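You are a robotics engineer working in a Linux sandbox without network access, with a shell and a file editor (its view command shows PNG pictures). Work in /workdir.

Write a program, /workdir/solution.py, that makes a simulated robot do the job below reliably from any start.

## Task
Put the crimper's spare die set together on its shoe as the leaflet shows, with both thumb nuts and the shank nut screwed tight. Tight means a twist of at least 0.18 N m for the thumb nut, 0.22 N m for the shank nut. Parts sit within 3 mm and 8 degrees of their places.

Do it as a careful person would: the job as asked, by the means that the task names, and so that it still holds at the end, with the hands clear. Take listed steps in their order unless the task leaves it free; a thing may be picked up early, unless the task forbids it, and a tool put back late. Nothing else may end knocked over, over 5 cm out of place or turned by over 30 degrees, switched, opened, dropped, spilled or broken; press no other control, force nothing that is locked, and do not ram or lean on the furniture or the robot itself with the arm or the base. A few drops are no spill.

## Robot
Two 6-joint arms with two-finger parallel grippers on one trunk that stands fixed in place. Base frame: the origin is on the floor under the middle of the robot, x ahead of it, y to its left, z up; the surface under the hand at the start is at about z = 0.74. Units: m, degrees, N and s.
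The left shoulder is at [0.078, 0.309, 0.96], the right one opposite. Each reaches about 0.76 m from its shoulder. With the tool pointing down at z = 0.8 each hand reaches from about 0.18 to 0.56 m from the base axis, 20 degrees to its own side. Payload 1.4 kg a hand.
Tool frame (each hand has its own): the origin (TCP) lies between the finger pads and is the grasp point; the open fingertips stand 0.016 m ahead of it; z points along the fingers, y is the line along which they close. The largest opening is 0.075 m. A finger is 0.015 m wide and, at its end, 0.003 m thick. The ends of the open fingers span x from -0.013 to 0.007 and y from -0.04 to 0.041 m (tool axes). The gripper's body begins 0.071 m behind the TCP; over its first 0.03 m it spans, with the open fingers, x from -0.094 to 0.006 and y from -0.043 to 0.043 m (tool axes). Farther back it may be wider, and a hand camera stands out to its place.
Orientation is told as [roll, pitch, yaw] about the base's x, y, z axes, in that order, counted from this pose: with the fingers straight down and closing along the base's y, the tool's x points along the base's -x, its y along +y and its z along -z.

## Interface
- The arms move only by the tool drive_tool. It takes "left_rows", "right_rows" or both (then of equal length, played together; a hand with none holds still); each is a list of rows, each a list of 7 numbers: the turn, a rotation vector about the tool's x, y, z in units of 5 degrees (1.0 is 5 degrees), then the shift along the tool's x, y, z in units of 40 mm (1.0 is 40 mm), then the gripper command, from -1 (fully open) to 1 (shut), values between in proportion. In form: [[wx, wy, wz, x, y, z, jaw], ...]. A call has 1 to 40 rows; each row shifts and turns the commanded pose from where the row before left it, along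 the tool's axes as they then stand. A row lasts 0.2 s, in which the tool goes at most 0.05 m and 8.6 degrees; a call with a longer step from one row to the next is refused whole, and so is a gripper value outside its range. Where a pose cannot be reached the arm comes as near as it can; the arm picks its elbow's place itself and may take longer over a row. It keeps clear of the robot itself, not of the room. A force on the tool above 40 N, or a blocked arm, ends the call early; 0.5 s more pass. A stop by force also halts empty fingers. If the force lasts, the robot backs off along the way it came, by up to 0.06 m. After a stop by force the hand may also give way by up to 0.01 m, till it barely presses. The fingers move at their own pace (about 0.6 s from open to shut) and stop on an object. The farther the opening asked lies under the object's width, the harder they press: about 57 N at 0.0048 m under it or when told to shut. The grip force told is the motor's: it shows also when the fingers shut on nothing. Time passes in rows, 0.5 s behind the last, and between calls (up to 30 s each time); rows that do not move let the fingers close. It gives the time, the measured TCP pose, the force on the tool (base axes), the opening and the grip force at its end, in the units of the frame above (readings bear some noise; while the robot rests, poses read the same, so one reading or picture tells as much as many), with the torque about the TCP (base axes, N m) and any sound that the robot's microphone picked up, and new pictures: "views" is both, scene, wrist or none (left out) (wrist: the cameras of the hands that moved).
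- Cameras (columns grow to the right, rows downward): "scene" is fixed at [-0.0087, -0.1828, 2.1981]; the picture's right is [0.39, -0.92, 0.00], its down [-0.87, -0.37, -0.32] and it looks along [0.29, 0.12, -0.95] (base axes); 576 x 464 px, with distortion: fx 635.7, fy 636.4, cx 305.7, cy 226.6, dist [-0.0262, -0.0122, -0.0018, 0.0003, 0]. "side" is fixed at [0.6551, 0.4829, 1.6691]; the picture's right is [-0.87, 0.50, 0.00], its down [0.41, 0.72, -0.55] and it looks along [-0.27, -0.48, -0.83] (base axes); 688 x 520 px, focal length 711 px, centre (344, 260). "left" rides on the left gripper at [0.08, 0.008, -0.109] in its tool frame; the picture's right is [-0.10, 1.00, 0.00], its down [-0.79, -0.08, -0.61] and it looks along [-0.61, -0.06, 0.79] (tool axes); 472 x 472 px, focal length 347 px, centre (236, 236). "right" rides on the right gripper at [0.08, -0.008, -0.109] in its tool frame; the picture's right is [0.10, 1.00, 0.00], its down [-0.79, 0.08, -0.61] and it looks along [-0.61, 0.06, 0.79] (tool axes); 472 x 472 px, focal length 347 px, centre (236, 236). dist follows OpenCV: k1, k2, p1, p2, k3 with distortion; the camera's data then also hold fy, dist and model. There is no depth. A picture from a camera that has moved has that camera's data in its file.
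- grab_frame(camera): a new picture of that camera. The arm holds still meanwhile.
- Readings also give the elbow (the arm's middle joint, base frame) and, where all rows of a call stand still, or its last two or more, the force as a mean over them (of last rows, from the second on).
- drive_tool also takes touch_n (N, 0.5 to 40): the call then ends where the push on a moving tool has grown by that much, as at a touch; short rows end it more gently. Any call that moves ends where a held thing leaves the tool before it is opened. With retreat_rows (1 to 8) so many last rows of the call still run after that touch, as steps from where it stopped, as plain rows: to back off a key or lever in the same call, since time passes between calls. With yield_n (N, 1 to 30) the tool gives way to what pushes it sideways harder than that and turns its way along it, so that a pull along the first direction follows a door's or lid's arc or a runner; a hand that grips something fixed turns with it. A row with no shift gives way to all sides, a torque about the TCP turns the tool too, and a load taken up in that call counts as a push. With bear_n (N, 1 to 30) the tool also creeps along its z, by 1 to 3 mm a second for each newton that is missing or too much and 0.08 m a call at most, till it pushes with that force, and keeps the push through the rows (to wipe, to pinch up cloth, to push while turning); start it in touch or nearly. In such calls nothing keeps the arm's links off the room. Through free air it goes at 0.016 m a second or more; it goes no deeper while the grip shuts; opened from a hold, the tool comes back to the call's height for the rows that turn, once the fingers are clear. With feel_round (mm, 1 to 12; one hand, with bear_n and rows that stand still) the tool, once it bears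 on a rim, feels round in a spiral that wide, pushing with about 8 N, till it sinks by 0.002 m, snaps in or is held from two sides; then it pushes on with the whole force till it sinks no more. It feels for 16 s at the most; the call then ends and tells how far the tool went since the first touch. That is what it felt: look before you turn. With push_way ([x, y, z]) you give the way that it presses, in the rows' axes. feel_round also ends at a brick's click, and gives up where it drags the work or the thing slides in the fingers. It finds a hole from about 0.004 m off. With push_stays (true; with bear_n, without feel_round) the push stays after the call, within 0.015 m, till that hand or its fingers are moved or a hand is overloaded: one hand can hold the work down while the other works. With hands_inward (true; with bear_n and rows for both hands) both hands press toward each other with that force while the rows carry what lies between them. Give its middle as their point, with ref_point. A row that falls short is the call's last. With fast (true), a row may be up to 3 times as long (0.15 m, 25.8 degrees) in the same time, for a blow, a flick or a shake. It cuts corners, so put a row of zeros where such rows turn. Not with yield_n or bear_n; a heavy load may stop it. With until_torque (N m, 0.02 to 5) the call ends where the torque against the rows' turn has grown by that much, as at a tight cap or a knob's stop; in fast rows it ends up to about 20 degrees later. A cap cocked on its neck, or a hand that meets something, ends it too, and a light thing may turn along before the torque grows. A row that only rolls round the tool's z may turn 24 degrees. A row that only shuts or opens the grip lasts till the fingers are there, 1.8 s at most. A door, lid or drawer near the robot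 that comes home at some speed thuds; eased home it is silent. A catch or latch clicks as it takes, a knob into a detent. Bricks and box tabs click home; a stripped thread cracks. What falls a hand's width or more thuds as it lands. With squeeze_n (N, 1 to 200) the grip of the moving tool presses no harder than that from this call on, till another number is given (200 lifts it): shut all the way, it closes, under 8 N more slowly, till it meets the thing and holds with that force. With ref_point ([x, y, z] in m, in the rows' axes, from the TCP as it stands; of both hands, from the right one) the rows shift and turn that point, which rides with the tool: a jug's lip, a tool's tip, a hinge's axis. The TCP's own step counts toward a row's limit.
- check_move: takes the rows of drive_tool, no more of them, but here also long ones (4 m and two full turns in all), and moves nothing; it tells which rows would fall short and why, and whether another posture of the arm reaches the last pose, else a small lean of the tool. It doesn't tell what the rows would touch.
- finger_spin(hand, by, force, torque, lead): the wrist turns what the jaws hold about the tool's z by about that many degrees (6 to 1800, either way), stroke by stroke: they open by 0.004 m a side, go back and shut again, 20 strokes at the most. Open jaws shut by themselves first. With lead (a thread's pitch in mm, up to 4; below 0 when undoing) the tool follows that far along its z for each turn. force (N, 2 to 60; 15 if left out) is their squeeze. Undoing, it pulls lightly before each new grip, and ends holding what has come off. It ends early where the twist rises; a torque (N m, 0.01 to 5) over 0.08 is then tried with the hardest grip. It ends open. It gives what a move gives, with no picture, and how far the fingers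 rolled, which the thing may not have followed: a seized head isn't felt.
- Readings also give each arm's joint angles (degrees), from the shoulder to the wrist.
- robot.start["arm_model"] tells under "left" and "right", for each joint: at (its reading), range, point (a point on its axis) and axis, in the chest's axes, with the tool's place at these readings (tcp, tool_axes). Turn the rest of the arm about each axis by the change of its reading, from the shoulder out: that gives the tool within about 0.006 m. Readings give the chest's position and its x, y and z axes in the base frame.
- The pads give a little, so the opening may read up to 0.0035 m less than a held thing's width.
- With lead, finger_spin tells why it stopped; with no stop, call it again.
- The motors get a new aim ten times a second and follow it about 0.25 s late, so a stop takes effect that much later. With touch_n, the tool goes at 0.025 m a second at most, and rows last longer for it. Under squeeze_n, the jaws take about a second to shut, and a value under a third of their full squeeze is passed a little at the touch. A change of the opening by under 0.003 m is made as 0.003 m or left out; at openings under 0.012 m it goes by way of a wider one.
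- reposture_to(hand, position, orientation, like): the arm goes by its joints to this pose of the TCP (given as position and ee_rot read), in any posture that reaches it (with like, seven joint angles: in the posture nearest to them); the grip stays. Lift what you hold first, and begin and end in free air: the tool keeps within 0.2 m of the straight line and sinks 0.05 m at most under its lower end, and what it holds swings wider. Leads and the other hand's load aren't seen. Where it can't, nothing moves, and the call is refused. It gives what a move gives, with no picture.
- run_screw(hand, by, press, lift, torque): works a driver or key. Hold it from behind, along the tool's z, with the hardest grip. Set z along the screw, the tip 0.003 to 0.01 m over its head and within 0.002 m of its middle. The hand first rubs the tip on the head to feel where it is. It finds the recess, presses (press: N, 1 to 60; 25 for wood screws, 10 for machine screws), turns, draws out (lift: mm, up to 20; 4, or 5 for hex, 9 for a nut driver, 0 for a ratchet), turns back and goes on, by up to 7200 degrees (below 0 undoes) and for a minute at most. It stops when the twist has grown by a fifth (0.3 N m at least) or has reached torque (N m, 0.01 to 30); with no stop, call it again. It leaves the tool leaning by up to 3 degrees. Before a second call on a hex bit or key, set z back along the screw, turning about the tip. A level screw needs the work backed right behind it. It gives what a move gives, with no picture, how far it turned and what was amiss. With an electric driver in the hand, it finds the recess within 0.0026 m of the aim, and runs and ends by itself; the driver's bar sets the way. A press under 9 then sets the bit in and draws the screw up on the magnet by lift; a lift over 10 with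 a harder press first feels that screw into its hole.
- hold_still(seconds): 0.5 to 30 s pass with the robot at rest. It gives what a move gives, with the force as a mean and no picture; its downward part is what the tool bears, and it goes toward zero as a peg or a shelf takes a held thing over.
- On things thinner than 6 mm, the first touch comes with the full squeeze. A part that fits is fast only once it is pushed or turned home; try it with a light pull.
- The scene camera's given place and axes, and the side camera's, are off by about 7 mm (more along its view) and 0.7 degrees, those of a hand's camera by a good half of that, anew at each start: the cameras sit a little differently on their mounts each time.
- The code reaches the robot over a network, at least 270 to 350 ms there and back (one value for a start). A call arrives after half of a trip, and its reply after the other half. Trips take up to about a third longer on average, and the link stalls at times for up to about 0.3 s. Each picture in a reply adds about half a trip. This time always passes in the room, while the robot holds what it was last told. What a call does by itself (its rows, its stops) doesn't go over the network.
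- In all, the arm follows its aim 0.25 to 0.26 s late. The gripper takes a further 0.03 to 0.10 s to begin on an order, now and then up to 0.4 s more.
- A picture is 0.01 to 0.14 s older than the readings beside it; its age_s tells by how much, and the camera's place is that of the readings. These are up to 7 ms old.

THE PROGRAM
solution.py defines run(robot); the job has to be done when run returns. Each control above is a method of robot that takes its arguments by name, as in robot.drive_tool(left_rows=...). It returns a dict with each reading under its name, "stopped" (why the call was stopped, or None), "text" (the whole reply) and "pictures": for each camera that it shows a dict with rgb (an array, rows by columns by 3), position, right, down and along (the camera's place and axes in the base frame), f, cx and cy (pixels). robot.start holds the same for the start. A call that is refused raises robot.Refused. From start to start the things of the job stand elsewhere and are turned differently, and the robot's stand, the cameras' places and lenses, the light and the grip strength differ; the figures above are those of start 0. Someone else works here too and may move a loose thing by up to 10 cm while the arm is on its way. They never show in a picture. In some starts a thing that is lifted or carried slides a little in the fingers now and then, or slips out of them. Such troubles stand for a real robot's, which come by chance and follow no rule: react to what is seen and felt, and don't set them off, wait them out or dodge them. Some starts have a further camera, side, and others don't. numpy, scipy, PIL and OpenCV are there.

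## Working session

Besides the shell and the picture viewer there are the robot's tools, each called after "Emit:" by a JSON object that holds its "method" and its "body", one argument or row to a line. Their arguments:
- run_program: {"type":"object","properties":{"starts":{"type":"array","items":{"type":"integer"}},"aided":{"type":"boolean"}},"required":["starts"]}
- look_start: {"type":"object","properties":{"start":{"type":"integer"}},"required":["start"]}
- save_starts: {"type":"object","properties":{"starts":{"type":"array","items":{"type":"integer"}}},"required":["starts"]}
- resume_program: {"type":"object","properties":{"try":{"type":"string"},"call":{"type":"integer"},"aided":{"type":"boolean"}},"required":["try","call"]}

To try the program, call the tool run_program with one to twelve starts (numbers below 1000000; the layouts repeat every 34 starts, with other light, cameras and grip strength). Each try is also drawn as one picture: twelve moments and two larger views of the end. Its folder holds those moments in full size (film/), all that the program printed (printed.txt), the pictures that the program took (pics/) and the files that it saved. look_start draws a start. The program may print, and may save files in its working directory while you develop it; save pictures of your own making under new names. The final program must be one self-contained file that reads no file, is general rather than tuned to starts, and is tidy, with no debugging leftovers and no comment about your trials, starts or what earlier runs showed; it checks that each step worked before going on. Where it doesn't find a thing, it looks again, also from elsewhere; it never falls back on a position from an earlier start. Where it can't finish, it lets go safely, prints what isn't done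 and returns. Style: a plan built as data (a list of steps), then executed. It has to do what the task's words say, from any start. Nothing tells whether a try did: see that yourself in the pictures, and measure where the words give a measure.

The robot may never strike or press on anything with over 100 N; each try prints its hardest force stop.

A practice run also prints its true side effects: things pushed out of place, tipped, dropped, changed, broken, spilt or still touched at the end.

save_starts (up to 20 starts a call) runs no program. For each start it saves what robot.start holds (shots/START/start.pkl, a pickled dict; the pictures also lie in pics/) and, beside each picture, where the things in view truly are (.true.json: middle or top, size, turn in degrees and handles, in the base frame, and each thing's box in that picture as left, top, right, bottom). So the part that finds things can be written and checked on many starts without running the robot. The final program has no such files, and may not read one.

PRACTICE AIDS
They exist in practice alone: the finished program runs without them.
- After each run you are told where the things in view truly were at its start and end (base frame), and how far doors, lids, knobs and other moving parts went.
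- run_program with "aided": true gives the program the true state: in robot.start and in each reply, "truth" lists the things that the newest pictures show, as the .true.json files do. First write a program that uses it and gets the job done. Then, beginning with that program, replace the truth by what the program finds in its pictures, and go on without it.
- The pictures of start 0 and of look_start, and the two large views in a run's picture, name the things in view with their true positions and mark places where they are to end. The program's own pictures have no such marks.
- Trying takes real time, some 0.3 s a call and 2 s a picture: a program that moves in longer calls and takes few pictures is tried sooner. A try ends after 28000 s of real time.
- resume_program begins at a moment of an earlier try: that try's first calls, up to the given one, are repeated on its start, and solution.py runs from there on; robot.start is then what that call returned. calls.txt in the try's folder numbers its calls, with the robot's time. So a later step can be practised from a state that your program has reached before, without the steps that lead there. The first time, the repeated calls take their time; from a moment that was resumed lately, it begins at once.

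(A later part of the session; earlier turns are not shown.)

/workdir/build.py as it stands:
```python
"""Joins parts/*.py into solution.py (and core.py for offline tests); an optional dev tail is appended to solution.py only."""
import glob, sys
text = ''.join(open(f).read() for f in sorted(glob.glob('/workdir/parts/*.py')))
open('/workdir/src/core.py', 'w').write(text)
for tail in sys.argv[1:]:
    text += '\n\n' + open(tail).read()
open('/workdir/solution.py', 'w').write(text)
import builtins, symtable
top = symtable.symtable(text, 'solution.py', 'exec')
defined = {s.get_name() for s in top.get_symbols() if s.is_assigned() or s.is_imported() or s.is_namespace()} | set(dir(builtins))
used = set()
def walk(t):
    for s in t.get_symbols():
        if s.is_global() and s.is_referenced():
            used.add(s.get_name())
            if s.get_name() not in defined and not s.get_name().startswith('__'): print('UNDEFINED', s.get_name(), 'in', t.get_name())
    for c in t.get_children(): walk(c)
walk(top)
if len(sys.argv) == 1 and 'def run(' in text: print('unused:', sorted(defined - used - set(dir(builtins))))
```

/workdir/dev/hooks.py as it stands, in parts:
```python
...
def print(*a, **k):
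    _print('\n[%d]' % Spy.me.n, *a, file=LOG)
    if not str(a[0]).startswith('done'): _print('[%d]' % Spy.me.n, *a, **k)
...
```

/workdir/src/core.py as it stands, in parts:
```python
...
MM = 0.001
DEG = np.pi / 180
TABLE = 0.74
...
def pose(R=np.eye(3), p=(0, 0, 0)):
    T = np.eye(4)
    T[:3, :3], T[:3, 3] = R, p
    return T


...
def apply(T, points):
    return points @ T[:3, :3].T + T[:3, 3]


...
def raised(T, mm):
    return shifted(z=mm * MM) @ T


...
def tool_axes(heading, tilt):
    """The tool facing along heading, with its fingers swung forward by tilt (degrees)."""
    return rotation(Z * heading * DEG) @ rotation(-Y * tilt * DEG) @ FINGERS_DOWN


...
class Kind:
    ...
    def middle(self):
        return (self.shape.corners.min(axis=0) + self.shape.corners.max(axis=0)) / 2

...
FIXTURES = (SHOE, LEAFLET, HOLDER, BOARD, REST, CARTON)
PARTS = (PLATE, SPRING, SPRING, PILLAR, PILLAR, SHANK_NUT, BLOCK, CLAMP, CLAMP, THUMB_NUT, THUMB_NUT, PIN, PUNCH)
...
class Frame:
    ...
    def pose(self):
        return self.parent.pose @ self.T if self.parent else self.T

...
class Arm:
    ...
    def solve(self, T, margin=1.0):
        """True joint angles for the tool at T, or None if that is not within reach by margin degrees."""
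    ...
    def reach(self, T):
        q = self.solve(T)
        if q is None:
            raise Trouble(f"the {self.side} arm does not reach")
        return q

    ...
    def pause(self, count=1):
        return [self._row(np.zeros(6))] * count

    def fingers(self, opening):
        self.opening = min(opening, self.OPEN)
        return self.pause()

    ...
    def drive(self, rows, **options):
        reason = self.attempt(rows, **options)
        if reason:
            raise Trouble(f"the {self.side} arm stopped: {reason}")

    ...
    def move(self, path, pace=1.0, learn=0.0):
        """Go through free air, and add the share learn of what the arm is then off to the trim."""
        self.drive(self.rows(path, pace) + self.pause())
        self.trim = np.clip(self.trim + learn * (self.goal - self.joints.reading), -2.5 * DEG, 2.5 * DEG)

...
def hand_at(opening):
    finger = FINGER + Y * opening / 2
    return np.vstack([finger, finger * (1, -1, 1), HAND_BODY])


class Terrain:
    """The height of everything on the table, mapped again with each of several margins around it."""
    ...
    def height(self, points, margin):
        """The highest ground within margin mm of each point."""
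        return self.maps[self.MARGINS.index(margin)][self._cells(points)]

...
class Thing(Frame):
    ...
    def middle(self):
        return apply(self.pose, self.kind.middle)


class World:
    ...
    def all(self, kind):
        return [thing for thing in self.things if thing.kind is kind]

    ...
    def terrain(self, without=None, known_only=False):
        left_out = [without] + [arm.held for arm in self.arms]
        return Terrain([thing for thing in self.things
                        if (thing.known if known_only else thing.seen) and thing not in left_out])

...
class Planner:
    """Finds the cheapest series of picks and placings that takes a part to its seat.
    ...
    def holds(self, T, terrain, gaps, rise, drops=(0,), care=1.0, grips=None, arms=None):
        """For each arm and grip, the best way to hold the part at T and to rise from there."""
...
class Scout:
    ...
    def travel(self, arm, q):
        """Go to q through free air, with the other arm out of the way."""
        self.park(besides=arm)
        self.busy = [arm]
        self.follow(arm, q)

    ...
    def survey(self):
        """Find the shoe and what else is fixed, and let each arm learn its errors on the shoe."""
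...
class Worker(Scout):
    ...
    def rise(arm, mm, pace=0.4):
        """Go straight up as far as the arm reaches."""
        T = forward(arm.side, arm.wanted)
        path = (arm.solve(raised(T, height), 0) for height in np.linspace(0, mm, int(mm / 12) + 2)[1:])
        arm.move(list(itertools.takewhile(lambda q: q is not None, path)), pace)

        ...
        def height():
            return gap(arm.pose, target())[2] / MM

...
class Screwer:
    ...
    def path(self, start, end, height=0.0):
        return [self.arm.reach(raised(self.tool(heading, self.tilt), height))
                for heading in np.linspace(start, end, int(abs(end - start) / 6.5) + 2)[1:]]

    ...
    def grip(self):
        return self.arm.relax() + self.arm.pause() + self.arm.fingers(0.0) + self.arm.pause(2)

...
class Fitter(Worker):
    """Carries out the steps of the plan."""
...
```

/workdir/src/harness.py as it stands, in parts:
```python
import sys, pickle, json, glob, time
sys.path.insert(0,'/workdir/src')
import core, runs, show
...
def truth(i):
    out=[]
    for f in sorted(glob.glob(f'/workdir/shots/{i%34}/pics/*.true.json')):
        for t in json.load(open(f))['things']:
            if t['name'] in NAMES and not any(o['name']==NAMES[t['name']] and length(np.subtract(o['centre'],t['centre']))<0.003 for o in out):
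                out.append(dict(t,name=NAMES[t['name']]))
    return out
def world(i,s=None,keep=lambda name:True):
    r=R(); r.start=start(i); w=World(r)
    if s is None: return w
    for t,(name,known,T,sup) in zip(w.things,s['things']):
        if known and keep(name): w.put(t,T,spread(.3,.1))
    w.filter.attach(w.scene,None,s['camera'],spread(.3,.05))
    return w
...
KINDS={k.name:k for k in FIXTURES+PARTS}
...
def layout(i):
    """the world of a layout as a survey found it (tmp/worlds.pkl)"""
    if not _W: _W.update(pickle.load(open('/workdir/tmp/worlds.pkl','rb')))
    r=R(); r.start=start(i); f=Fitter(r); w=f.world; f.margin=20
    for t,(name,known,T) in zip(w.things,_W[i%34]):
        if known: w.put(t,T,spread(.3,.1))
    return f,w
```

View /workdir/tmp/m.png

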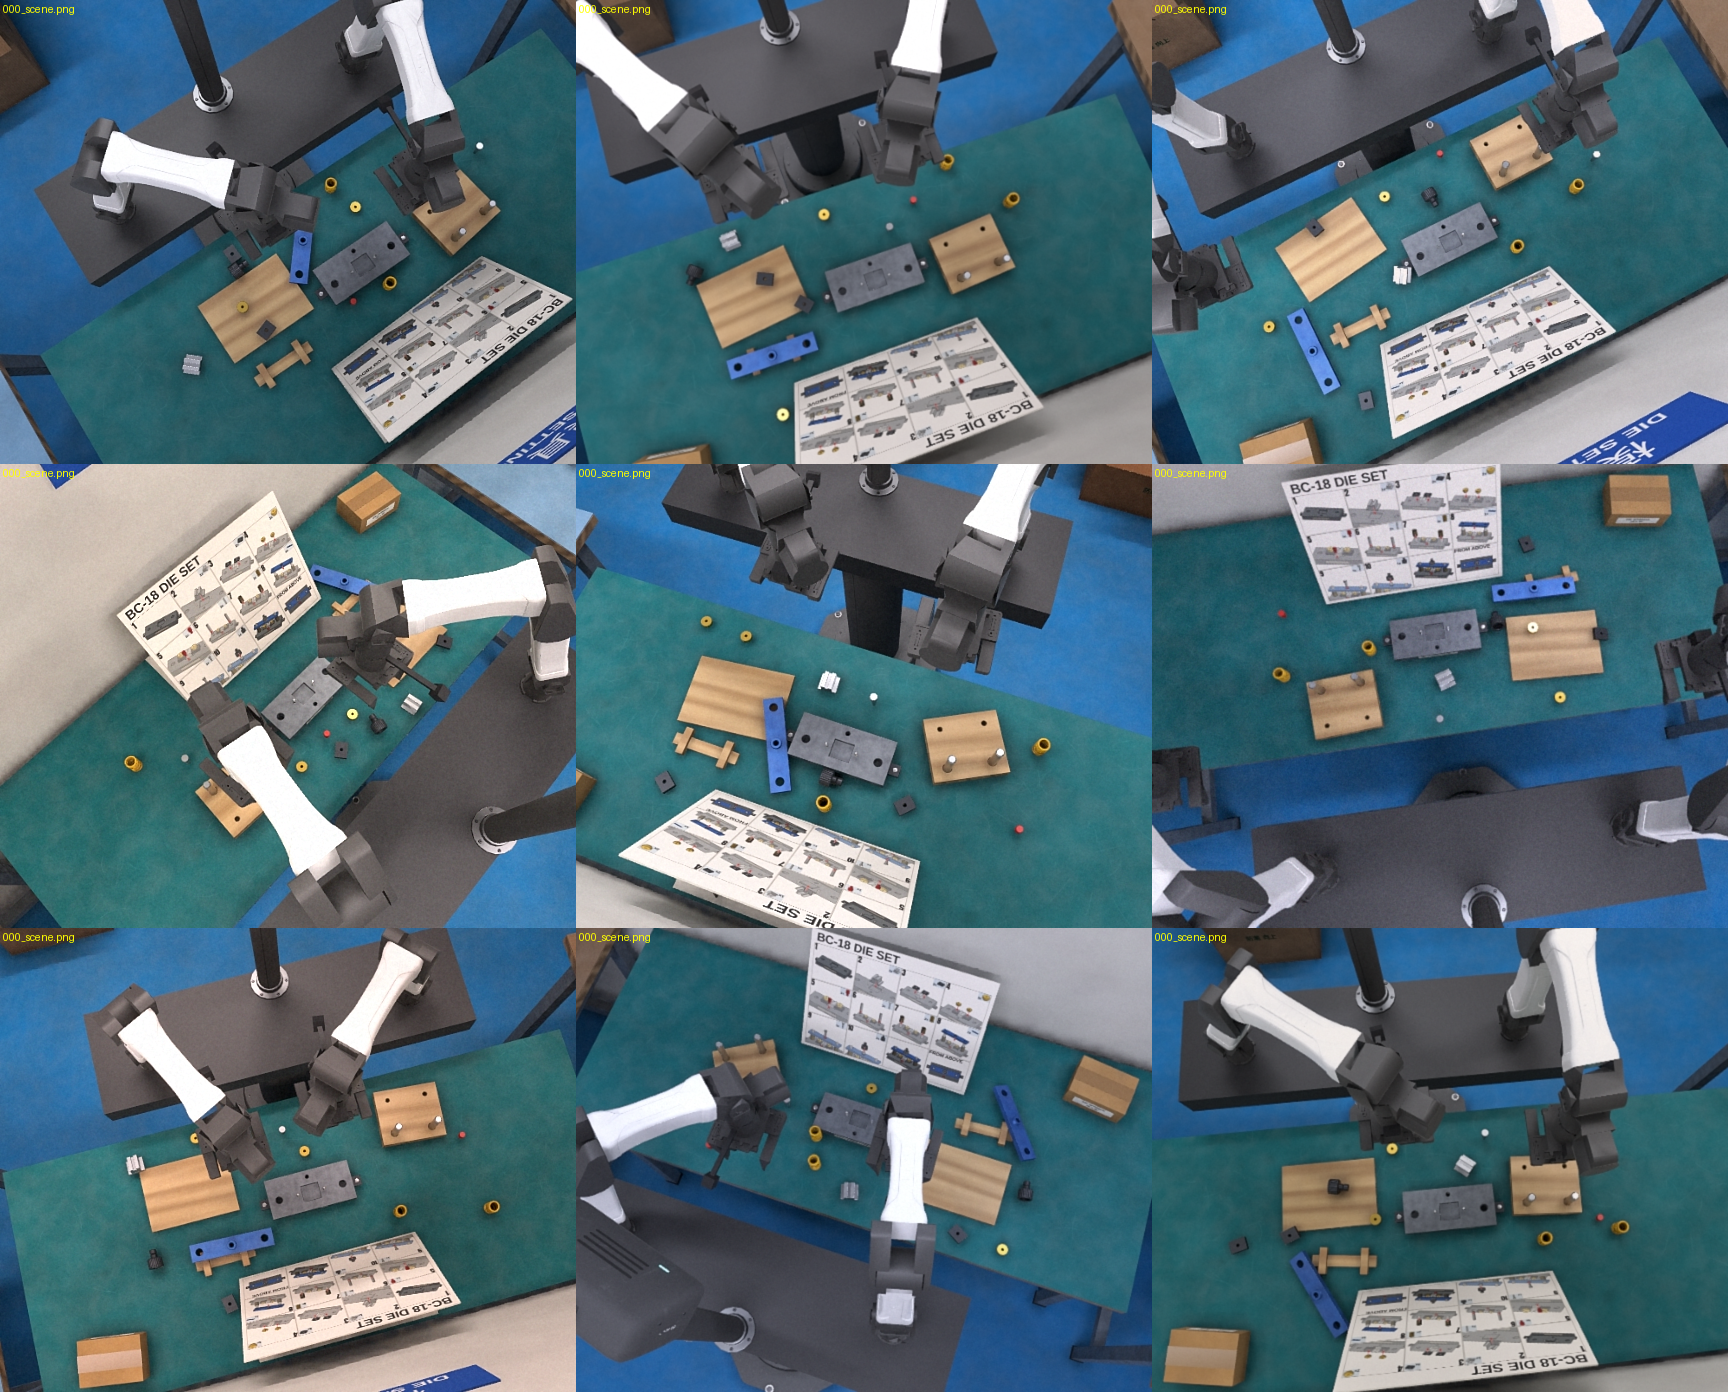

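```bash
cd /workdir && cat > tmp/top.py <<'EOF'
"""top view of layouts"""
import sys; sys.path.insert(0,'/workdir/src')
from harness import *
ims=[]
for a in sys.argv[1:]:
    f,w=layout(int(a)); im=np.full((640,1160,3),255,np.uint8)
    px=lambda P:np.c_[(0.58-P[:,1])*1000,(0.82-P[:,0])*1000].astype(np.int32)
    for t in w.things:
        if t.known:
            c=(160,120,60) if t.kind in FIXTURES else (0,0,200)
            for s in t.shape.solids: cv2.polylines(im,[cv2.convexHull(px(apply(t.pose,s.corners)))],True,c,1)
            if t.kind in PARTS: cv2.putText(im,t.kind.name[:5],tuple(px(t.middle[None])[0]+(10,-10)),0,.55,(0,0,0),1)
    for t in truth(int(a)): cv2.circle(im,tuple(px(np.array([t['centre']]))[0]),2,(0,160,0),-1)
    cv2.putText(im,a,(10,30),0,1,(0,0,0),2); ims.append(im)
while len(ims)%2: ims.append(ims[0]*0)
im=np.vstack([np.hstack(ims[i:i+2]) for i in range(0,len(ims),2)])
cv2.imwrite('/workdir/tmp/top.png',cv2.resize(im,None,fx=.75,fy=.75,interpolation=cv2.INTER_AREA))
EOF
python tmp/top.py 1 3 17 19 26 30 32 9; python - <<'EOF'
import sys; sys.path.insert(0,'/workdir/src')
from harness import *
for i,n in ((1,'thumb nut'),(1,'board'),(19,'clamp'),(19,'board'),(26,'shank nut'),(9,'punch plate'),(21,'punch plate')):
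    for t in truth(i):
        if t['name']==n: print(i,{k:v for k,v in t.items() if k!='box'})
EOF
```

```text
1 {'name': 'thumb nut', 'centre': [0.318, 0.133, 0.747], 'size': [0.025, 0.025, 0.014], 'yaw': -153.0, 'tilt': 0, 'foot_top_z': [0.74, 0.754]}
1 {'name': 'thumb nut', 'centre': [0.366, -0.201, 0.755], 'size': [0.025, 0.025, 0.014], 'yaw': -43.0, 'tilt': 0, 'foot_top_z': [0.748, 0.762]}
1 {'name': 'board', 'centre': [0.381, -0.178, 0.744], 'size': [0.21, 0.15, 0.008], 'yaw': -89.0, 'tilt': 0, 'foot_top_z': [0.74, 0.748]}
19 {'name': 'clamp', 'centre': [0.286, 0.056, 0.745], 'size': [0.036, 0.028, 0.01], 'yaw': -54.0, 'tilt': 0, 'foot_top_z': [0.74, 0.75]}
19 {'name': 'clamp', 'centre': [0.283, -0.316, 0.75], 'size': [0.036, 0.028, 0.01], 'yaw': 29.0, 'tilt': 13, 'foot_top_z': [0.74, 0.76]}
19 {'name': 'board', 'centre': [0.372, -0.245, 0.744], 'size': [0.21, 0.15, 0.008], 'yaw': -90.0, 'tilt': 0, 'foot_top_z': [0.74, 0.748]}
26 {'name': 'shank nut', 'centre': [0.596, 0.121, 0.757], 'size': [0.034, 0.034, 0.043], 'yaw': 91.0, 'tilt': 92, 'foot_top_z': [0.739, 0.775]}
9 {'name': 'punch plate', 'centre': [0.598, -0.429, 0.758], 'size': [0.192, 0.04, 0.02], 'yaw': 35.0, 'tilt': 29, 'foot_top_z': [0.74, 0.777]}
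21 {'name': 'punch plate', 'centre': [0.585, -0.173, 0.757], 'size': [0.192, 0.04, 0.02], 'yaw': -151.0, 'tilt': 22, 'foot_top_z': [0.74, 0.774]}
```

View /workdir/tmp/top.png

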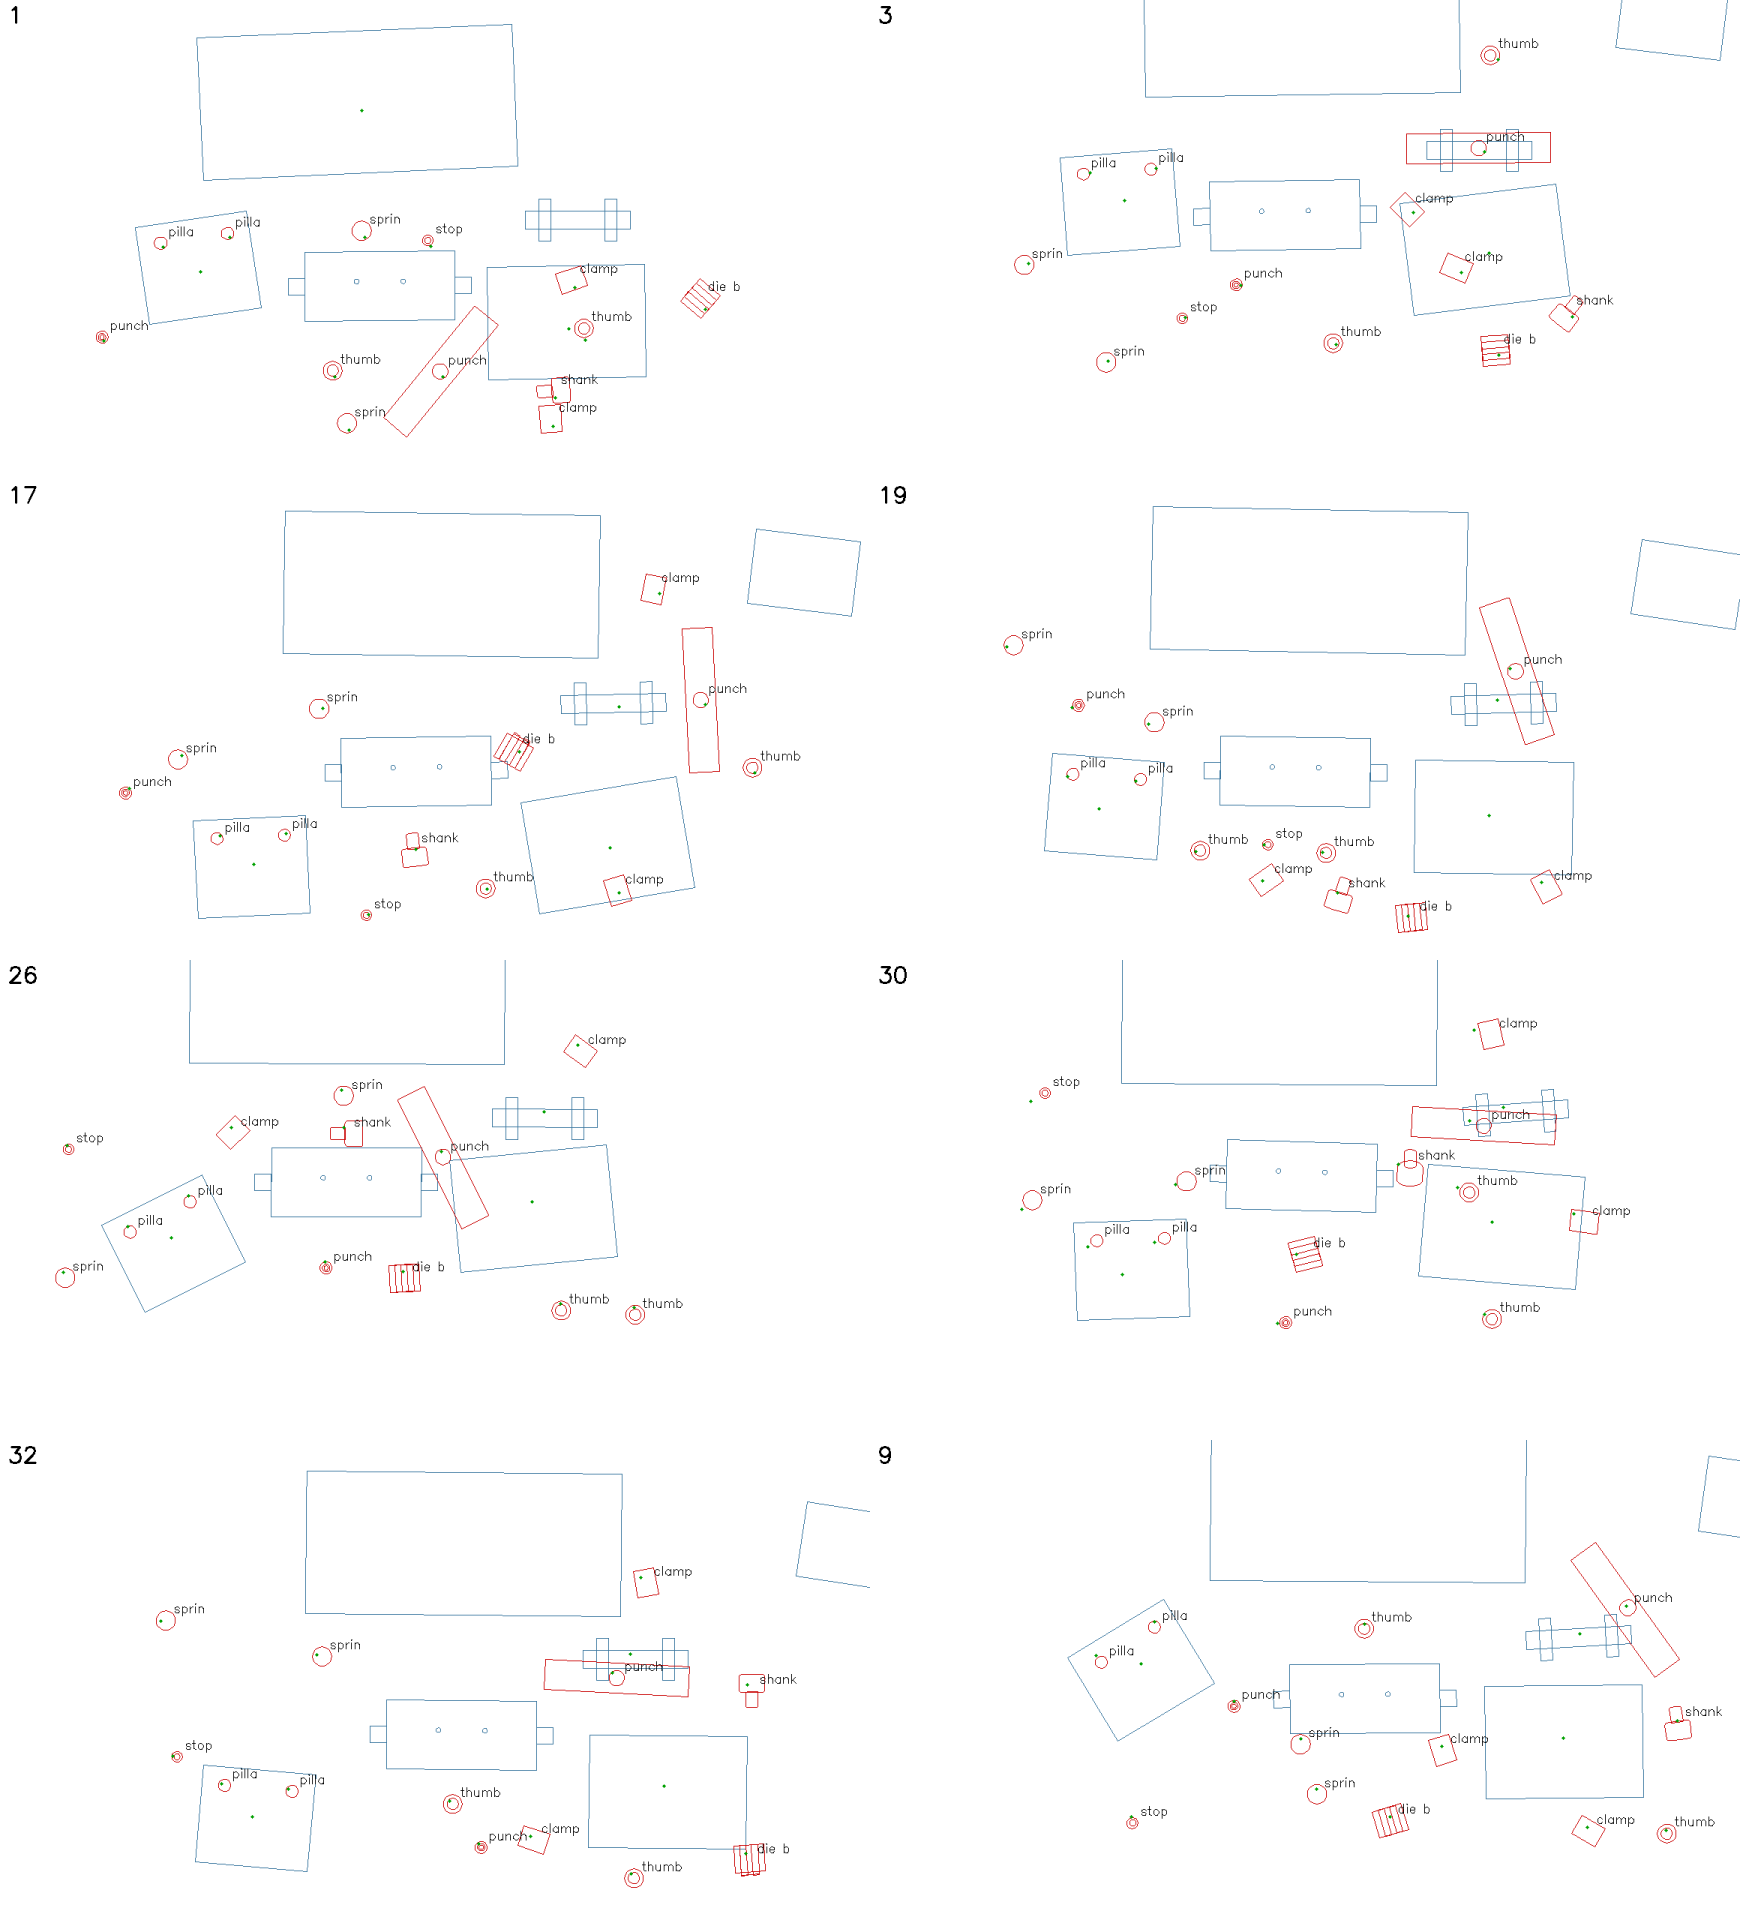

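```bash
cd /workdir && cat > dev/touch.py <<'EOF'
def _run(robot):
    f = Fitter(robot); f.survey(); arm = f.world.arms[0]
    corner = np.array([0.102, 0, -0.121])
    for tilt, x, top in ((30, 0.58, 30), (60, 0.66, 60), (72, 0.68, 90), (-50, 0.27, 70)):
        T = pose(tool_axes(10, tilt), (x, 0.42, TABLE))
        try:
            f.travel(arm, arm.reach(raised(T, top + 40)))
            arm.drive(arm.fingers(0.035) + arm.pause())
            arm.move([arm.reach(raised(T, top))], 0.4, 0.7)
        except Trouble as e:
            print(tilt, e); continue
        out = []
        for h in np.arange(top - 3, -15, -3):
            q = arm.solve(raised(T, h))
            if q is None: out.append('unreach'); break
            arm.move([q], 0.4)
            z = (arm.pose[2, 3] - TABLE) / MM
            out.append('%d:%.1f/%.1f' % (h, z, (apply(arm.pose, corner)[2] - TABLE) / MM))
            if z - h > 10: break
        print(tilt, ' '.join(out))
        f.rise(arm, 60)
EOF
python build.py dev/hooks.py dev/touch.py
```

```text
(no output)
```

Emit:
{"method": "run_program", "body": {
  "starts": [0]
}}

```text
start 0: the program ran to its end; ended at 126 s after 67 calls; force stops 0; side effects: none; picture: runs/028_start0/film.png
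truly, at the start (base frame, m): die block middle [0.33, -0.025, 0.751], turned -141.0 degrees; die clamp middle [0.293, -0.155, 0.745], turned 105.0 degrees; guide pillar middle [0.374, 0.202, 0.794], turned -85.0 degrees; die spring middle [0.651, 0.165, 0.762], turned 100.0 degrees; die clamp middle [0.252, -0.231, 0.745], turned -107.0 degrees; guide pillar middle [0.381, 0.112, 0.794], turned -85.0 degrees; die spring middle [0.455, 0.068, 0.762], turned 119.0 degrees; strip stop pin middle [0.434, 0.267, 0.753], turned 73.0 degrees; punch plate middle [0.528, -0.388, 0.763], turned 100.0 degrees; curling punch middle [0.255, -0.007, 0.763], turned -169.0 degrees; thumb nut middle [0.351, -0.1, 0.747], turned -93.0 degrees; thumb nut middle [0.386, -0.542, 0.747], turned 0.0 degrees; shank nut middle [0.254, -0.439, 0.757], turned -132.0 degrees; die parts board middle [0.372, -0.345, 0.744], turned -90.0 degrees; pin holder middle [0.338, 0.154, 0.754], turned -85.0 degrees; plate rest middle [0.529, -0.329, 0.747], turned -86.0 degrees
truly, at the end (base frame, m): die block middle [0.33, -0.025, 0.751], turned -141.0 degrees; die clamp middle [0.293, -0.155, 0.745], turned 105.0 degrees; guide pillar middle [0.374, 0.202, 0.794], turned -85.0 degrees; die spring middle [0.651, 0.165, 0.762], turned 100.0 degrees; die clamp middle [0.252, -0.231, 0.745], turned -107.0 degrees; guide pillar middle [0.381, 0.112, 0.794], turned -85.0 degrees; die spring middle [0.455, 0.068, 0.762], turned 119.0 degrees; strip stop pin middle [0.434, 0.267, 0.753], turned 73.0 degrees; punch plate middle [0.528, -0.388, 0.763], turned 100.0 degrees; curling punch middle [0.255, -0.007, 0.763], turned -169.0 degrees; thumb nut middle [0.351, -0.1, 0.747], turned -93.0 degrees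; thumb nut middle [0.386, -0.542, 0.747], turned 0.0 degrees; shank nut middle [0.254, -0.439, 0.757], turned -132.0 degrees; die parts board middle [0.372, -0.345, 0.744], turned -90.0 degrees; pin holder middle [0.338, 0.154, 0.754], turned -85.0 degrees
[27] 30 27:23.5/78.9 24:20.2/76.4 21:19.4/75.8 18:16.8/72.9 15:15.5/70.7 12:15.3/70.5 9:15.1/70.5 6:15.0/70.4 3:14.9/70.3
[47] 60 57:55.7/29.3 54:53.1/25.1 51:49.9/22.2 48:45.9/18.2 45:44.0/16.3 42:38.5/11.6 39:37.3/9.9 36:35.0/7.0 33:31.4/3.6 30:29.6/1.8 27:26.7/-1.6 24:25.0/-3.3 21:24.8/-3.5 18:24.6/-3.4 15:24.4/-3.6 12:24.3/-3.4
[66] 72 87:85.8/26.1 84:83.1/23.4 81:78.3/19.1 78:76.2/16.5 75:73.9/14.2 72:72.6/12.7 69:68.2/8.8 66:67.0/6.9 63:65.1/4.7 60:60.2/0.2 57:56.8/-2.8 54:56.7/-2.9 51:56.6/-3.0 48:55.8/-3.3 45:55.7/-3.4
[67] -50 the left arm does not reach
cpu 12
```

```bash
cd /workdir && ls runs/027_start*/ runs/027_start*/pics | head -40; cat > tmp/p4.py <<'EOF'
import sys; sys.path.insert(0,'/workdir/src')
from harness import *
for i,n,x in ((17,'clamp',.674),(32,'clamp',.63),(30,'clamp',.721),(3,'thumb nut',.746)):
    f,w=layout(i); part=min(w.all(KINDS[n]),key=lambda p:abs(p.middle[0]-x)); P=Planner(w,part)
    hs=P.holds(part.pose,Terrain([part]),(3.5,),45); ter=w.terrain(); print(i,n,len(hs))
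    for h in sorted(hs.values(),key=lambda h:h.cost)[:6]:
        T=part.pose@h.turn@h.grip.T; pts=hand_at(h.opening); W=apply(T,pts); bad=W[:,2]<ter.height(W,2)+2*MM
        print('  cost %.1f tilt %.0f head %.0f w%.0f bad %d'%(h.cost,np.arctan2(-T[2,0],-T[2,2])/DEG,np.arctan2(-T[0,1],T[1,1])/DEG,h.grip.pinch.width,bad.sum()), (pts[bad].min(0)/MM).round() if bad.any() else '',(pts[bad].max(0)/MM).round() if bad.any() else '')
EOF
python tmp/p4.py
```

```text
runs/027_start13/:
calls.txt
dev.txt
film
film.png
log.pkl
ov_0005.jpg
ov_0007.jpg
ov_0009.jpg
ov_0012.jpg
ov_0014.jpg
pics
printed.txt
snaps.pkl
solution.py

runs/027_start13/pics:
000_left.json
000_left.png
000_right.json
000_right.png
000_scene.json
000_scene.png
000_side.json
000_side.png
006_scene.json
006_scene.png
009_left.json
009_left.png
011_left.json
011_left.png
016_right.json
016_right.png
018_right.json
018_right.png
17 clamp 4
  cost 3.7 tilt 45 head -11 w28 bad 8 [-10.  62. -74.] [ 12.  62. -55.]
  cost 3.9 tilt 45 head -11 w28 bad 8 [-10.  62. -74.] [ 12.  62. -55.]
  cost 4.2 tilt 50 head -11 w28 bad 11 [ -39.  -23. -100.] [ 89.  62. -55.]
  cost 4.3 tilt 35 head -11 w28 bad 3 [  5.  62. -74.] [ 12.  62. -58.]
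32 clamp 14
  cost 3.1 tilt 30 head 10 w28 bad 90 [-98.  23. -87.] [ -4.  62. -15.]
  cost 3.2 tilt 35 head 10 w28 bad 67 [-98.  26. -71.] [ -4.  62. -19.]
  cost 3.3 tilt 30 head 10 w28 bad 86 [-98.  23. -87.] [ -4.  62. -15.]
  cost 3.4 tilt 25 head 10 w28 bad 96 [-98.  23. -87.] [ -4.  62. -15.]
  cost 3.4 tilt 40 head 10 w28 bad 45 [-98.  26. -55.] [-12.  62. -19.]
  cost 3.5 tilt 35 head 10 w28 bad 63 [-98.  26. -71.] [-12.  62. -19.]
30 clamp 2
  cost 4.3 tilt 50 head 12 w28 bad 9 [  84.  -23. -114.] [  89.   23. -100.]
  cost 6.2 tilt 45 head 12 w28 bad 5 [  89.  -23. -100.] [  89.   23. -100.]
3 thumb nut 5
  cost 5.0 tilt 55 head 0 w25 bad 27 [ -65.  -23. -114.] [ 89.  40. -29.]
  cost 5.1 tilt 55 head 0 w25 bad 19 [ -59.  -23. -114.] [ 89.  39. -29.]
  cost 7.3 tilt 50 head 0 w25 bad 21 [ -75.  -23. -103.] [ 89.  47. -29.]
  cost 8.4 tilt 50 head 0 w25 bad 25 [ -75.  -23. -103.] [ 89.  47. -29.]
  cost 8.9 tilt 50 head 0 w25 bad 28 [ -75.  -23. -103.] [ 89.  47. -29.]
```

```bash
cd /workdir && ls runs/028_start0/film | head -20; python - <<'EOF'
from PIL import Image
import glob
for f in sorted(glob.glob('/workdir/runs/028_start0/film/*'))[:3]: print(f, Image.open(f).size)
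EOF
```

```text
00_0s.png
01_10s.png
02_25s.png
03_44s.png
04_55s.png
05_67s.png
06_75s.png
07_87s.png
08_100s.png
09_112s.png
10_118s.png
11_126s.png
/workdir/runs/028_start0/film/00_0s.png (640, 400)
/workdir/runs/028_start0/film/01_10s.png (640, 400)
/workdir/runs/028_start0/film/02_25s.png (640, 400)
```

View /workdir/runs/028_start0/film.png

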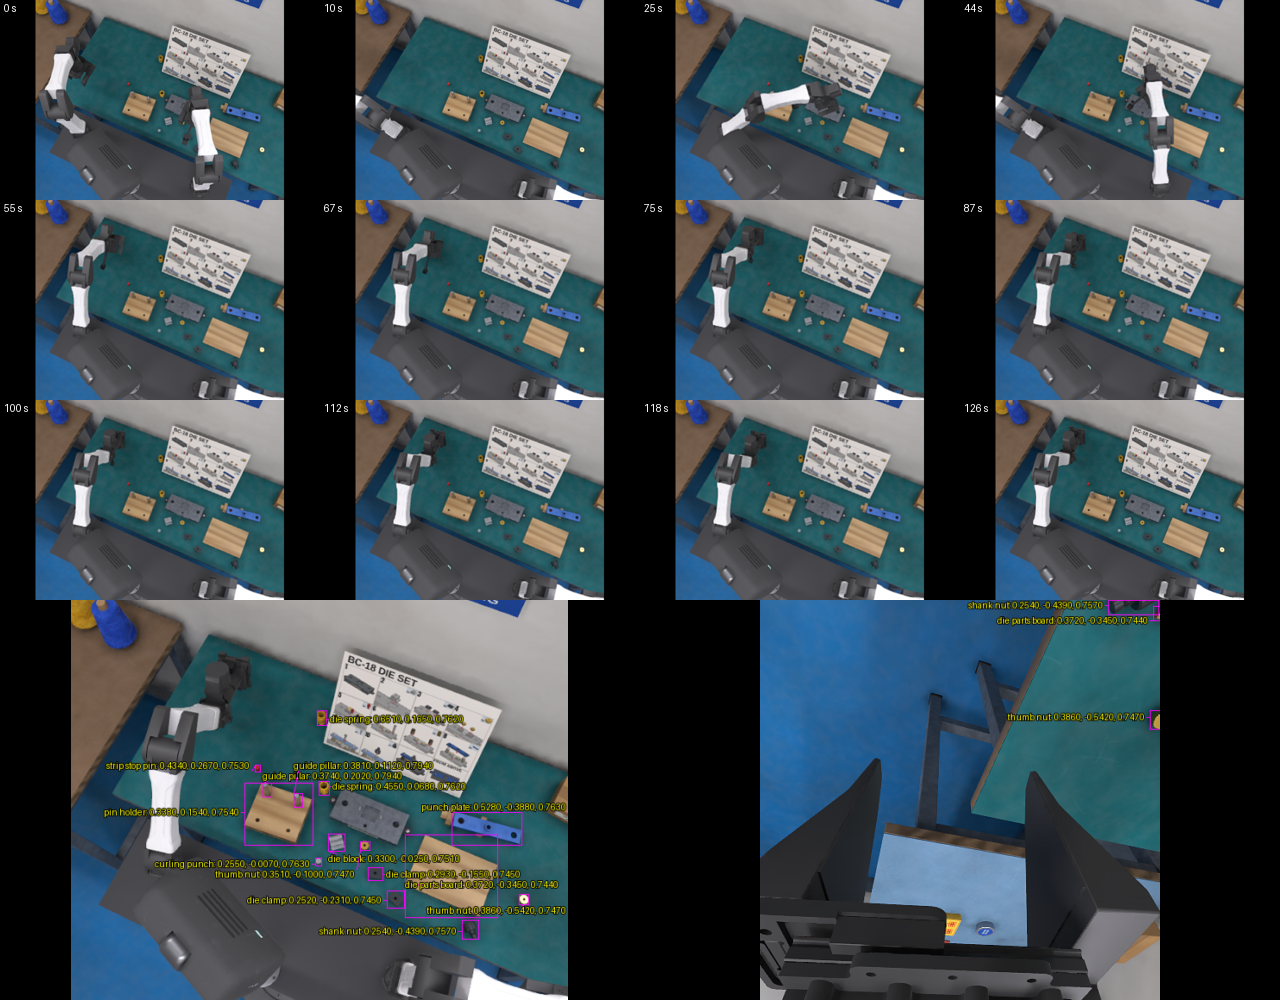

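```bash
cd /workdir && cat parts/65_finder.py && grep -n "terrain(" parts/*.py
```

```text
# ------------------------------------------------------------------ finding things

@dataclass
class Find:
    """A thing fitted to a patch: score tells how much it explains, trust how well."""
    score: float
    trust: float
    kind: Kind
    T: np.ndarray
    covariance: np.ndarray
    match: Match


class Finder:
    """Tries the things that are not yet known on what is unexplained in one picture.

    A thorough finder also thinks of parts that have fallen over or onto the shoe.
    """

    BENCH = np.array([(0.15, -0.8), (1.0, 0.8)])

    def __init__(self, world, picture, camera, thorough=False):
        self.world, self.picture, self.camera, self.thorough = world, picture, camera, thorough
        self.mat = np.zeros(picture.free.shape, np.uint8)
        points = cv2.findNonZero(cv2.erode(picture.colours["mat"].astype(np.uint8), np.ones((9, 9))))
        if points is not None:
            cv2.fillConvexPoly(self.mat, cv2.convexHull(points), 1)

    @cached_property
    def taken(self):
        """The pixels along the shoe's edges, which are no sign of a part."""
        return self.picture.drawn(SHOE.shape, invert(self.camera.pose) @ self.world.shoe.pose)

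    def coloured(self, kind):
        return np.any([self.picture.colours[name] for name in kind.colours], axis=0)

    def unexplained(self):
        """The pixels that are neither the mat nor a known thing; a large thing explains only its own colour."""
        picture, back = self.picture, invert(self.camera.pose)
        odd = picture.free & ~picture.colours["mat"]
        for thing in self.world.things:
            shown = odd & picture.silhouette(thing.shape, back @ thing.pose, 3) if thing.known else np.False_
            if shown.any() and thing.kind in (HOLDER, BOARD, REST):
                shown &= np.linalg.norm(picture.tint - np.median(picture.tint[shown], axis=0), axis=2) < 0.17
            elif shown.any() and thing.kind in (SHOE, PLATE):
                shown &= self.coloured(thing.kind)
                if thing.kind is SHOE and self.thorough:
                    shown &= ~self.blots(back @ thing.pose)
            odd &= ~shown
        return odd

    def blots(self, T):
        """The pixels on the shoe's top that are much darker or brighter than the rest of it."""
        top, light = self.picture.silhouette(SHOE_FACE, T) & self.picture.free, self.picture.image[..., 1] + 6
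        return top & (abs(np.log(light / np.median(light[top]))) > 0.22) if top.any() else top

    def point(self, pixel, z):
        """Where the sight line through a pixel comes down to height z."""
        eye, way = self.camera.pose[:3, 3], self.camera.pose[:3, :3] @ self.picture.ray(pixel)
        return eye + way * (z - eye[2]) / min(way[2], -0.05)

    def scale(self, pixel):
        """What a pixel spans on the table."""
        return length(self.point(pixel, TABLE + 0.01) - self.camera.pose[:3, 3]) / self.picture.focal[0]

    def patches(self, odd):
        """The middles of the unexplained patches on the bench, as (pixel, radius in m), the largest first."""
        depth = cv2.distanceTransform(cv2.morphologyEx(odd * self.mat, cv2.MORPH_CLOSE, np.ones((3, 3))), cv2.DIST_L2, 5)
        patches = []
        while depth.max() >= 1.9:
            radius, pixel = cv2.minMaxLoc(depth)[1::2]
            point, scale = self.point(pixel, TABLE + 0.01), self.scale(pixel)
            if (self.BENCH[0] < point[:2]).all() and (point[:2] < self.BENCH[1]).all() and radius * scale > 3 * MM:
                patches.append((np.array(pixel), radius * scale))
            cv2.circle(depth, pixel, int(1.6 * radius + 0.008 / scale), 0, -1)
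        return patches

    def guesses(self, kind, pixel, terrain):
        """Poses in which a thing of this kind could rest so that it shows at pixel, and whether that is usual."""
        for number, rest in enumerate(kind.rests[:None if self.thorough else kind.usual]):
            middle, upright = apply(rest, kind.middle)[2], abs(rest[2, 2]) > 0.95
            near = np.linspace(self.point(pixel, TABLE + middle), self.point(pixel, TABLE + middle + 0.03), 6)
            levels = [TABLE, *terrain.height(near, 8).tolist()] if kind.pinches else [TABLE]
            if kind is PLATE:
                levels = [TABLE + 6 * MM]
            if kind in (SHOE, LEAFLET):
                yaws = range(-120, -60, 5)
            else:
                yaws = range(0, 180 if not kind.round else 1 if upright else 360, 10)
            for level, yaw in itertools.product({round(level / 0.004): level for level in levels}.values(), yaws):
                yield shifted(*self.point(pixel, level + middle)[:2], level) @ turned(Z, yaw) @ rest, number < kind.usual

    def doubt(self, kind, T, terrain):
        """How far from T a thing may really be: on uneven ground it may lean."""
        if not kind.pinches:
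            return spread((10, 10, 0.05), (0.02, 0.02, 4))
        if kind is PLATE:
            return recast(spread((8, 8, 6), (10, 5, 5)), T[:3, :3])
        corners = apply(T, kind.shape.corners)
        ground = terrain.height(np.vstack([corners, corners.mean(axis=0)]), 3)
        uneven = max(abs(ground - corners[:, 2].min())) > 2 * MM
        squat = np.ptp(corners[:, 2]) < 1.5 * kind.radius
        lean = 12 if uneven and squat else 0.4 if abs(T[2, 2]) > 0.99 else 4
        return spread((8, 8, 7 if uneven else 1), (lean, lean, 6))

    def possible(self, kind, T, terrain):
        """Whether a thing at T would neither hover nor stick in something else."""
        points = apply(T, kind.shape.points)
        lowest = (points[:, 2].min() - TABLE) / MM
        hovering = (points[:, 2] - terrain.height(points, 3)).min() > (22 if kind is PLATE else 5) * MM
        sticking = any(thing.shape.contains(apply(invert(thing.pose), points), 7 * MM).any()
                       for thing in self.world.things if thing.known and kind.pinches)
        return lowest > -6 and not hovering and not sticking

    def judged(self, kind, T, usual, rough, odd, terrain):
        """A thing fitted near T and judged by its edges and by the patch it covers; None if it will not do."""
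        picture, back, large = self.picture, invert(self.camera.pose), kind.large
        covariance = recast(self.doubt(kind, T, terrain), lever=-T[:3, :3] @ kind.middle)
        prior = (kind.shape, back @ T, recast(covariance, back[:3, :3]), self.world.in_front_of(kind.shape, back @ T, self.camera))
        match = picture.fit(*prior, rough.locate(*prior).T)
        framed = 0.2 if kind is LEAFLET else 0.5 if large else 0.85
        if (match.count < 40 or picture.framed(kind.shape, match.T) < framed
                or not self.possible(kind, self.camera.pose @ match.T, terrain)):
            return None
        pixel = length(apply(match.T, kind.middle)) / picture.focal[0] / MM
        inside = picture.silhouette(kind.shape, match.T) & picture.free
        around = picture.silhouette(kind.shape, match.T, int(7 / pixel) + 2) & ~picture.silhouette(kind.shape, match.T, 2)
        covered = (odd & self.coloured(kind))[inside].mean()
        bare = picture.colours["mat"][inside].mean() * (0.2 if kind.shiny else 1)
        borrowed = 0 if large else self.taken[picture.drawn(kind.shape, match.T)].mean()
        trust = (match.support - (0.1 if large else 0.4) * odd[around].mean() - 0.5 * max(0, bare - 0.2)
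                 - 2.5 * max(0, 0.27 - covered) - 0.6 * max(0, borrowed - 0.1) - (0 if usual else 0.04))
        score = (trust - 0.42) * match.count * min(kind.shape.spacing, 4) + (covered - bare) * inside.sum() * pixel ** 2 / 15
        return Find(score, trust, kind, T, covariance, match)

    def tried(self, kind, pixel, odd, terrain):
        """The best fits of one kind of thing near a pixel, begun in a picture so small that few guesses will do."""
        rough, size, back = self.picture, kind.radius / self.scale(pixel), invert(self.camera.pose)
        reward = (odd & self.coloured(kind)) - (0.2 if kind.shiny else 1.0) * self.picture.colours["mat"]
        while size > 34:
            rough, size, reward = rough.halved, size / 2, halve(reward)
        reward = (reward * 3 / size ** 2).astype(np.float32)
        slid = sorted((rough.slide(kind.shape, back @ T, int(0.8 * size) + 3, (), reward) + (T, usual)
                       for T, usual in self.guesses(kind, pixel, terrain)), key=lambda entry: -entry[0])
        for _, moved, guess, usual in slid[:2] + [entry for entry in slid[2:] if entry[3]][:1]:
            place = apply(guess, kind.middle)
            T = shifted(*(self.point(self.picture.project(apply(moved, kind.middle)), place[2]) - place)) @ guess
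            yield self.judged(kind, T, usual, rough, odd, terrain)

    def best(self, kinds, pixel, radius, odd, terrain):
        """The thing that best explains a patch."""
        disc = odd & (np.linalg.norm(np.indices(odd.shape).T - pixel[::-1], axis=2).T < radius / self.scale(pixel) + 3)
        finds = [find for kind in dict.fromkeys(kinds)
                 if self.coloured(kind)[disc].mean() > 0.3 and (0.1 if kind.large else 0.06) < radius / kind.radius < 1.1
                 and (kind.large or self.scale(pixel) < 1.1 * MM)
                 for find in self.tried(kind, pixel, odd, terrain) if find]
        return max(finds, key=lambda find: find.score, default=None)

    def note(self, thing, T, covariance, match):
        self.world.put(thing, T, covariance)
        self.world.filter.update(thing, self.camera, match)
        thing.match = match

    def discover_pillars(self):
        """Try the missing pillars in the holder's holes, where they mirror the wood too well to show as patches."""
        world, back, doubt = self.world, invert(self.camera.pose), spread((3, 3, 2), 0.4)
        for holder, x, y in itertools.product(world.known([HOLDER]), (-45, 45), (-40, 40)):
            T = holder.pose @ shifted(x * MM, y * MM, 8 * MM)
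            if world.missing([PILLAR]) and all(length(gap(other.pose, T)[:2]) > 0.02 for other in world.known([PILLAR])):
                match = self.picture.locate(PILLAR.shape, back @ T, recast(doubt, back[:3, :3]),
                                            world.in_front_of(PILLAR.shape, back @ T, self.camera))
                if match.count > 70 and match.support > 0.62 and match.T[2, 3] < 0.4:
                    dev_find(self, Find(0, match.support, PILLAR, T, doubt, match), True, 0)
                    self.note(world.missing([PILLAR])[0], T, doubt, match)

    def discover(self, kinds, trust):
        """Note the missing things of these kinds that fit with at least this trust."""
        if not self.world.missing(kinds):
            return
        odd, terrain = self.unexplained(), self.world.terrain(known_only=True)
        for pixel, radius in self.patches(odd):
            missing = self.world.missing(kinds)
            find = missing and odd[pixel[1], pixel[0]] and self.best(kinds, pixel, radius, odd, terrain)
            thing = find and next((thing for thing in missing if thing.kind is find.kind), None)
            if find: dev_find(self, find, thing, trust)
            if thing and find.trust > trust:
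                self.note(thing, find.T, find.covariance, find.match)
                odd, terrain = self.unexplained(), self.world.terrain(known_only=True)

    def discover_large(self):
        for kinds, trust in (((HOLDER, BOARD, CARTON), 0.7), ((HOLDER, BOARD, CARTON), 0.55), ((PLATE,), 0.6), ((REST,), 0.57)):
            self.discover([thing.kind for thing in self.world.missing(kinds)], trust)

    def leads(self):
        """The places of the small patches that are left unexplained."""
        return [self.point(pixel, TABLE + 0.015) for pixel, radius in self.patches(self.unexplained()) if radius < 0.08]
parts/60_world.py:41:    def terrain(self, without=None, known_only=False):
parts/65_finder.py:182:        odd, terrain = self.unexplained(), self.world.terrain(known_only=True)
parts/65_finder.py:190:                odd, terrain = self.unexplained(), self.world.terrain(known_only=True)
parts/70_planner.py:47:        self.terrain = world.terrain(without=part)
parts/70_planner.py:120:        picks = self.holds(self.part.pose, self.world.terrain(), (9, 5.5, 3.5), 45)
parts/78_scout.py:21:        arm.move(route(arm, self.world.terrain(), q, self.margin, 0.0 if arm.held else self.floor))
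parts/78_scout.py:36:        arm, q = viewpoint(self.world.terrain(), target, arms or self.world.arms, distances, self.margin, self.floor, avoid)
parts/85_screwing.py:23:        terrain, hand, sweeps = self.world.terrain(without=self.nut), hand_at(self.opening), []
```

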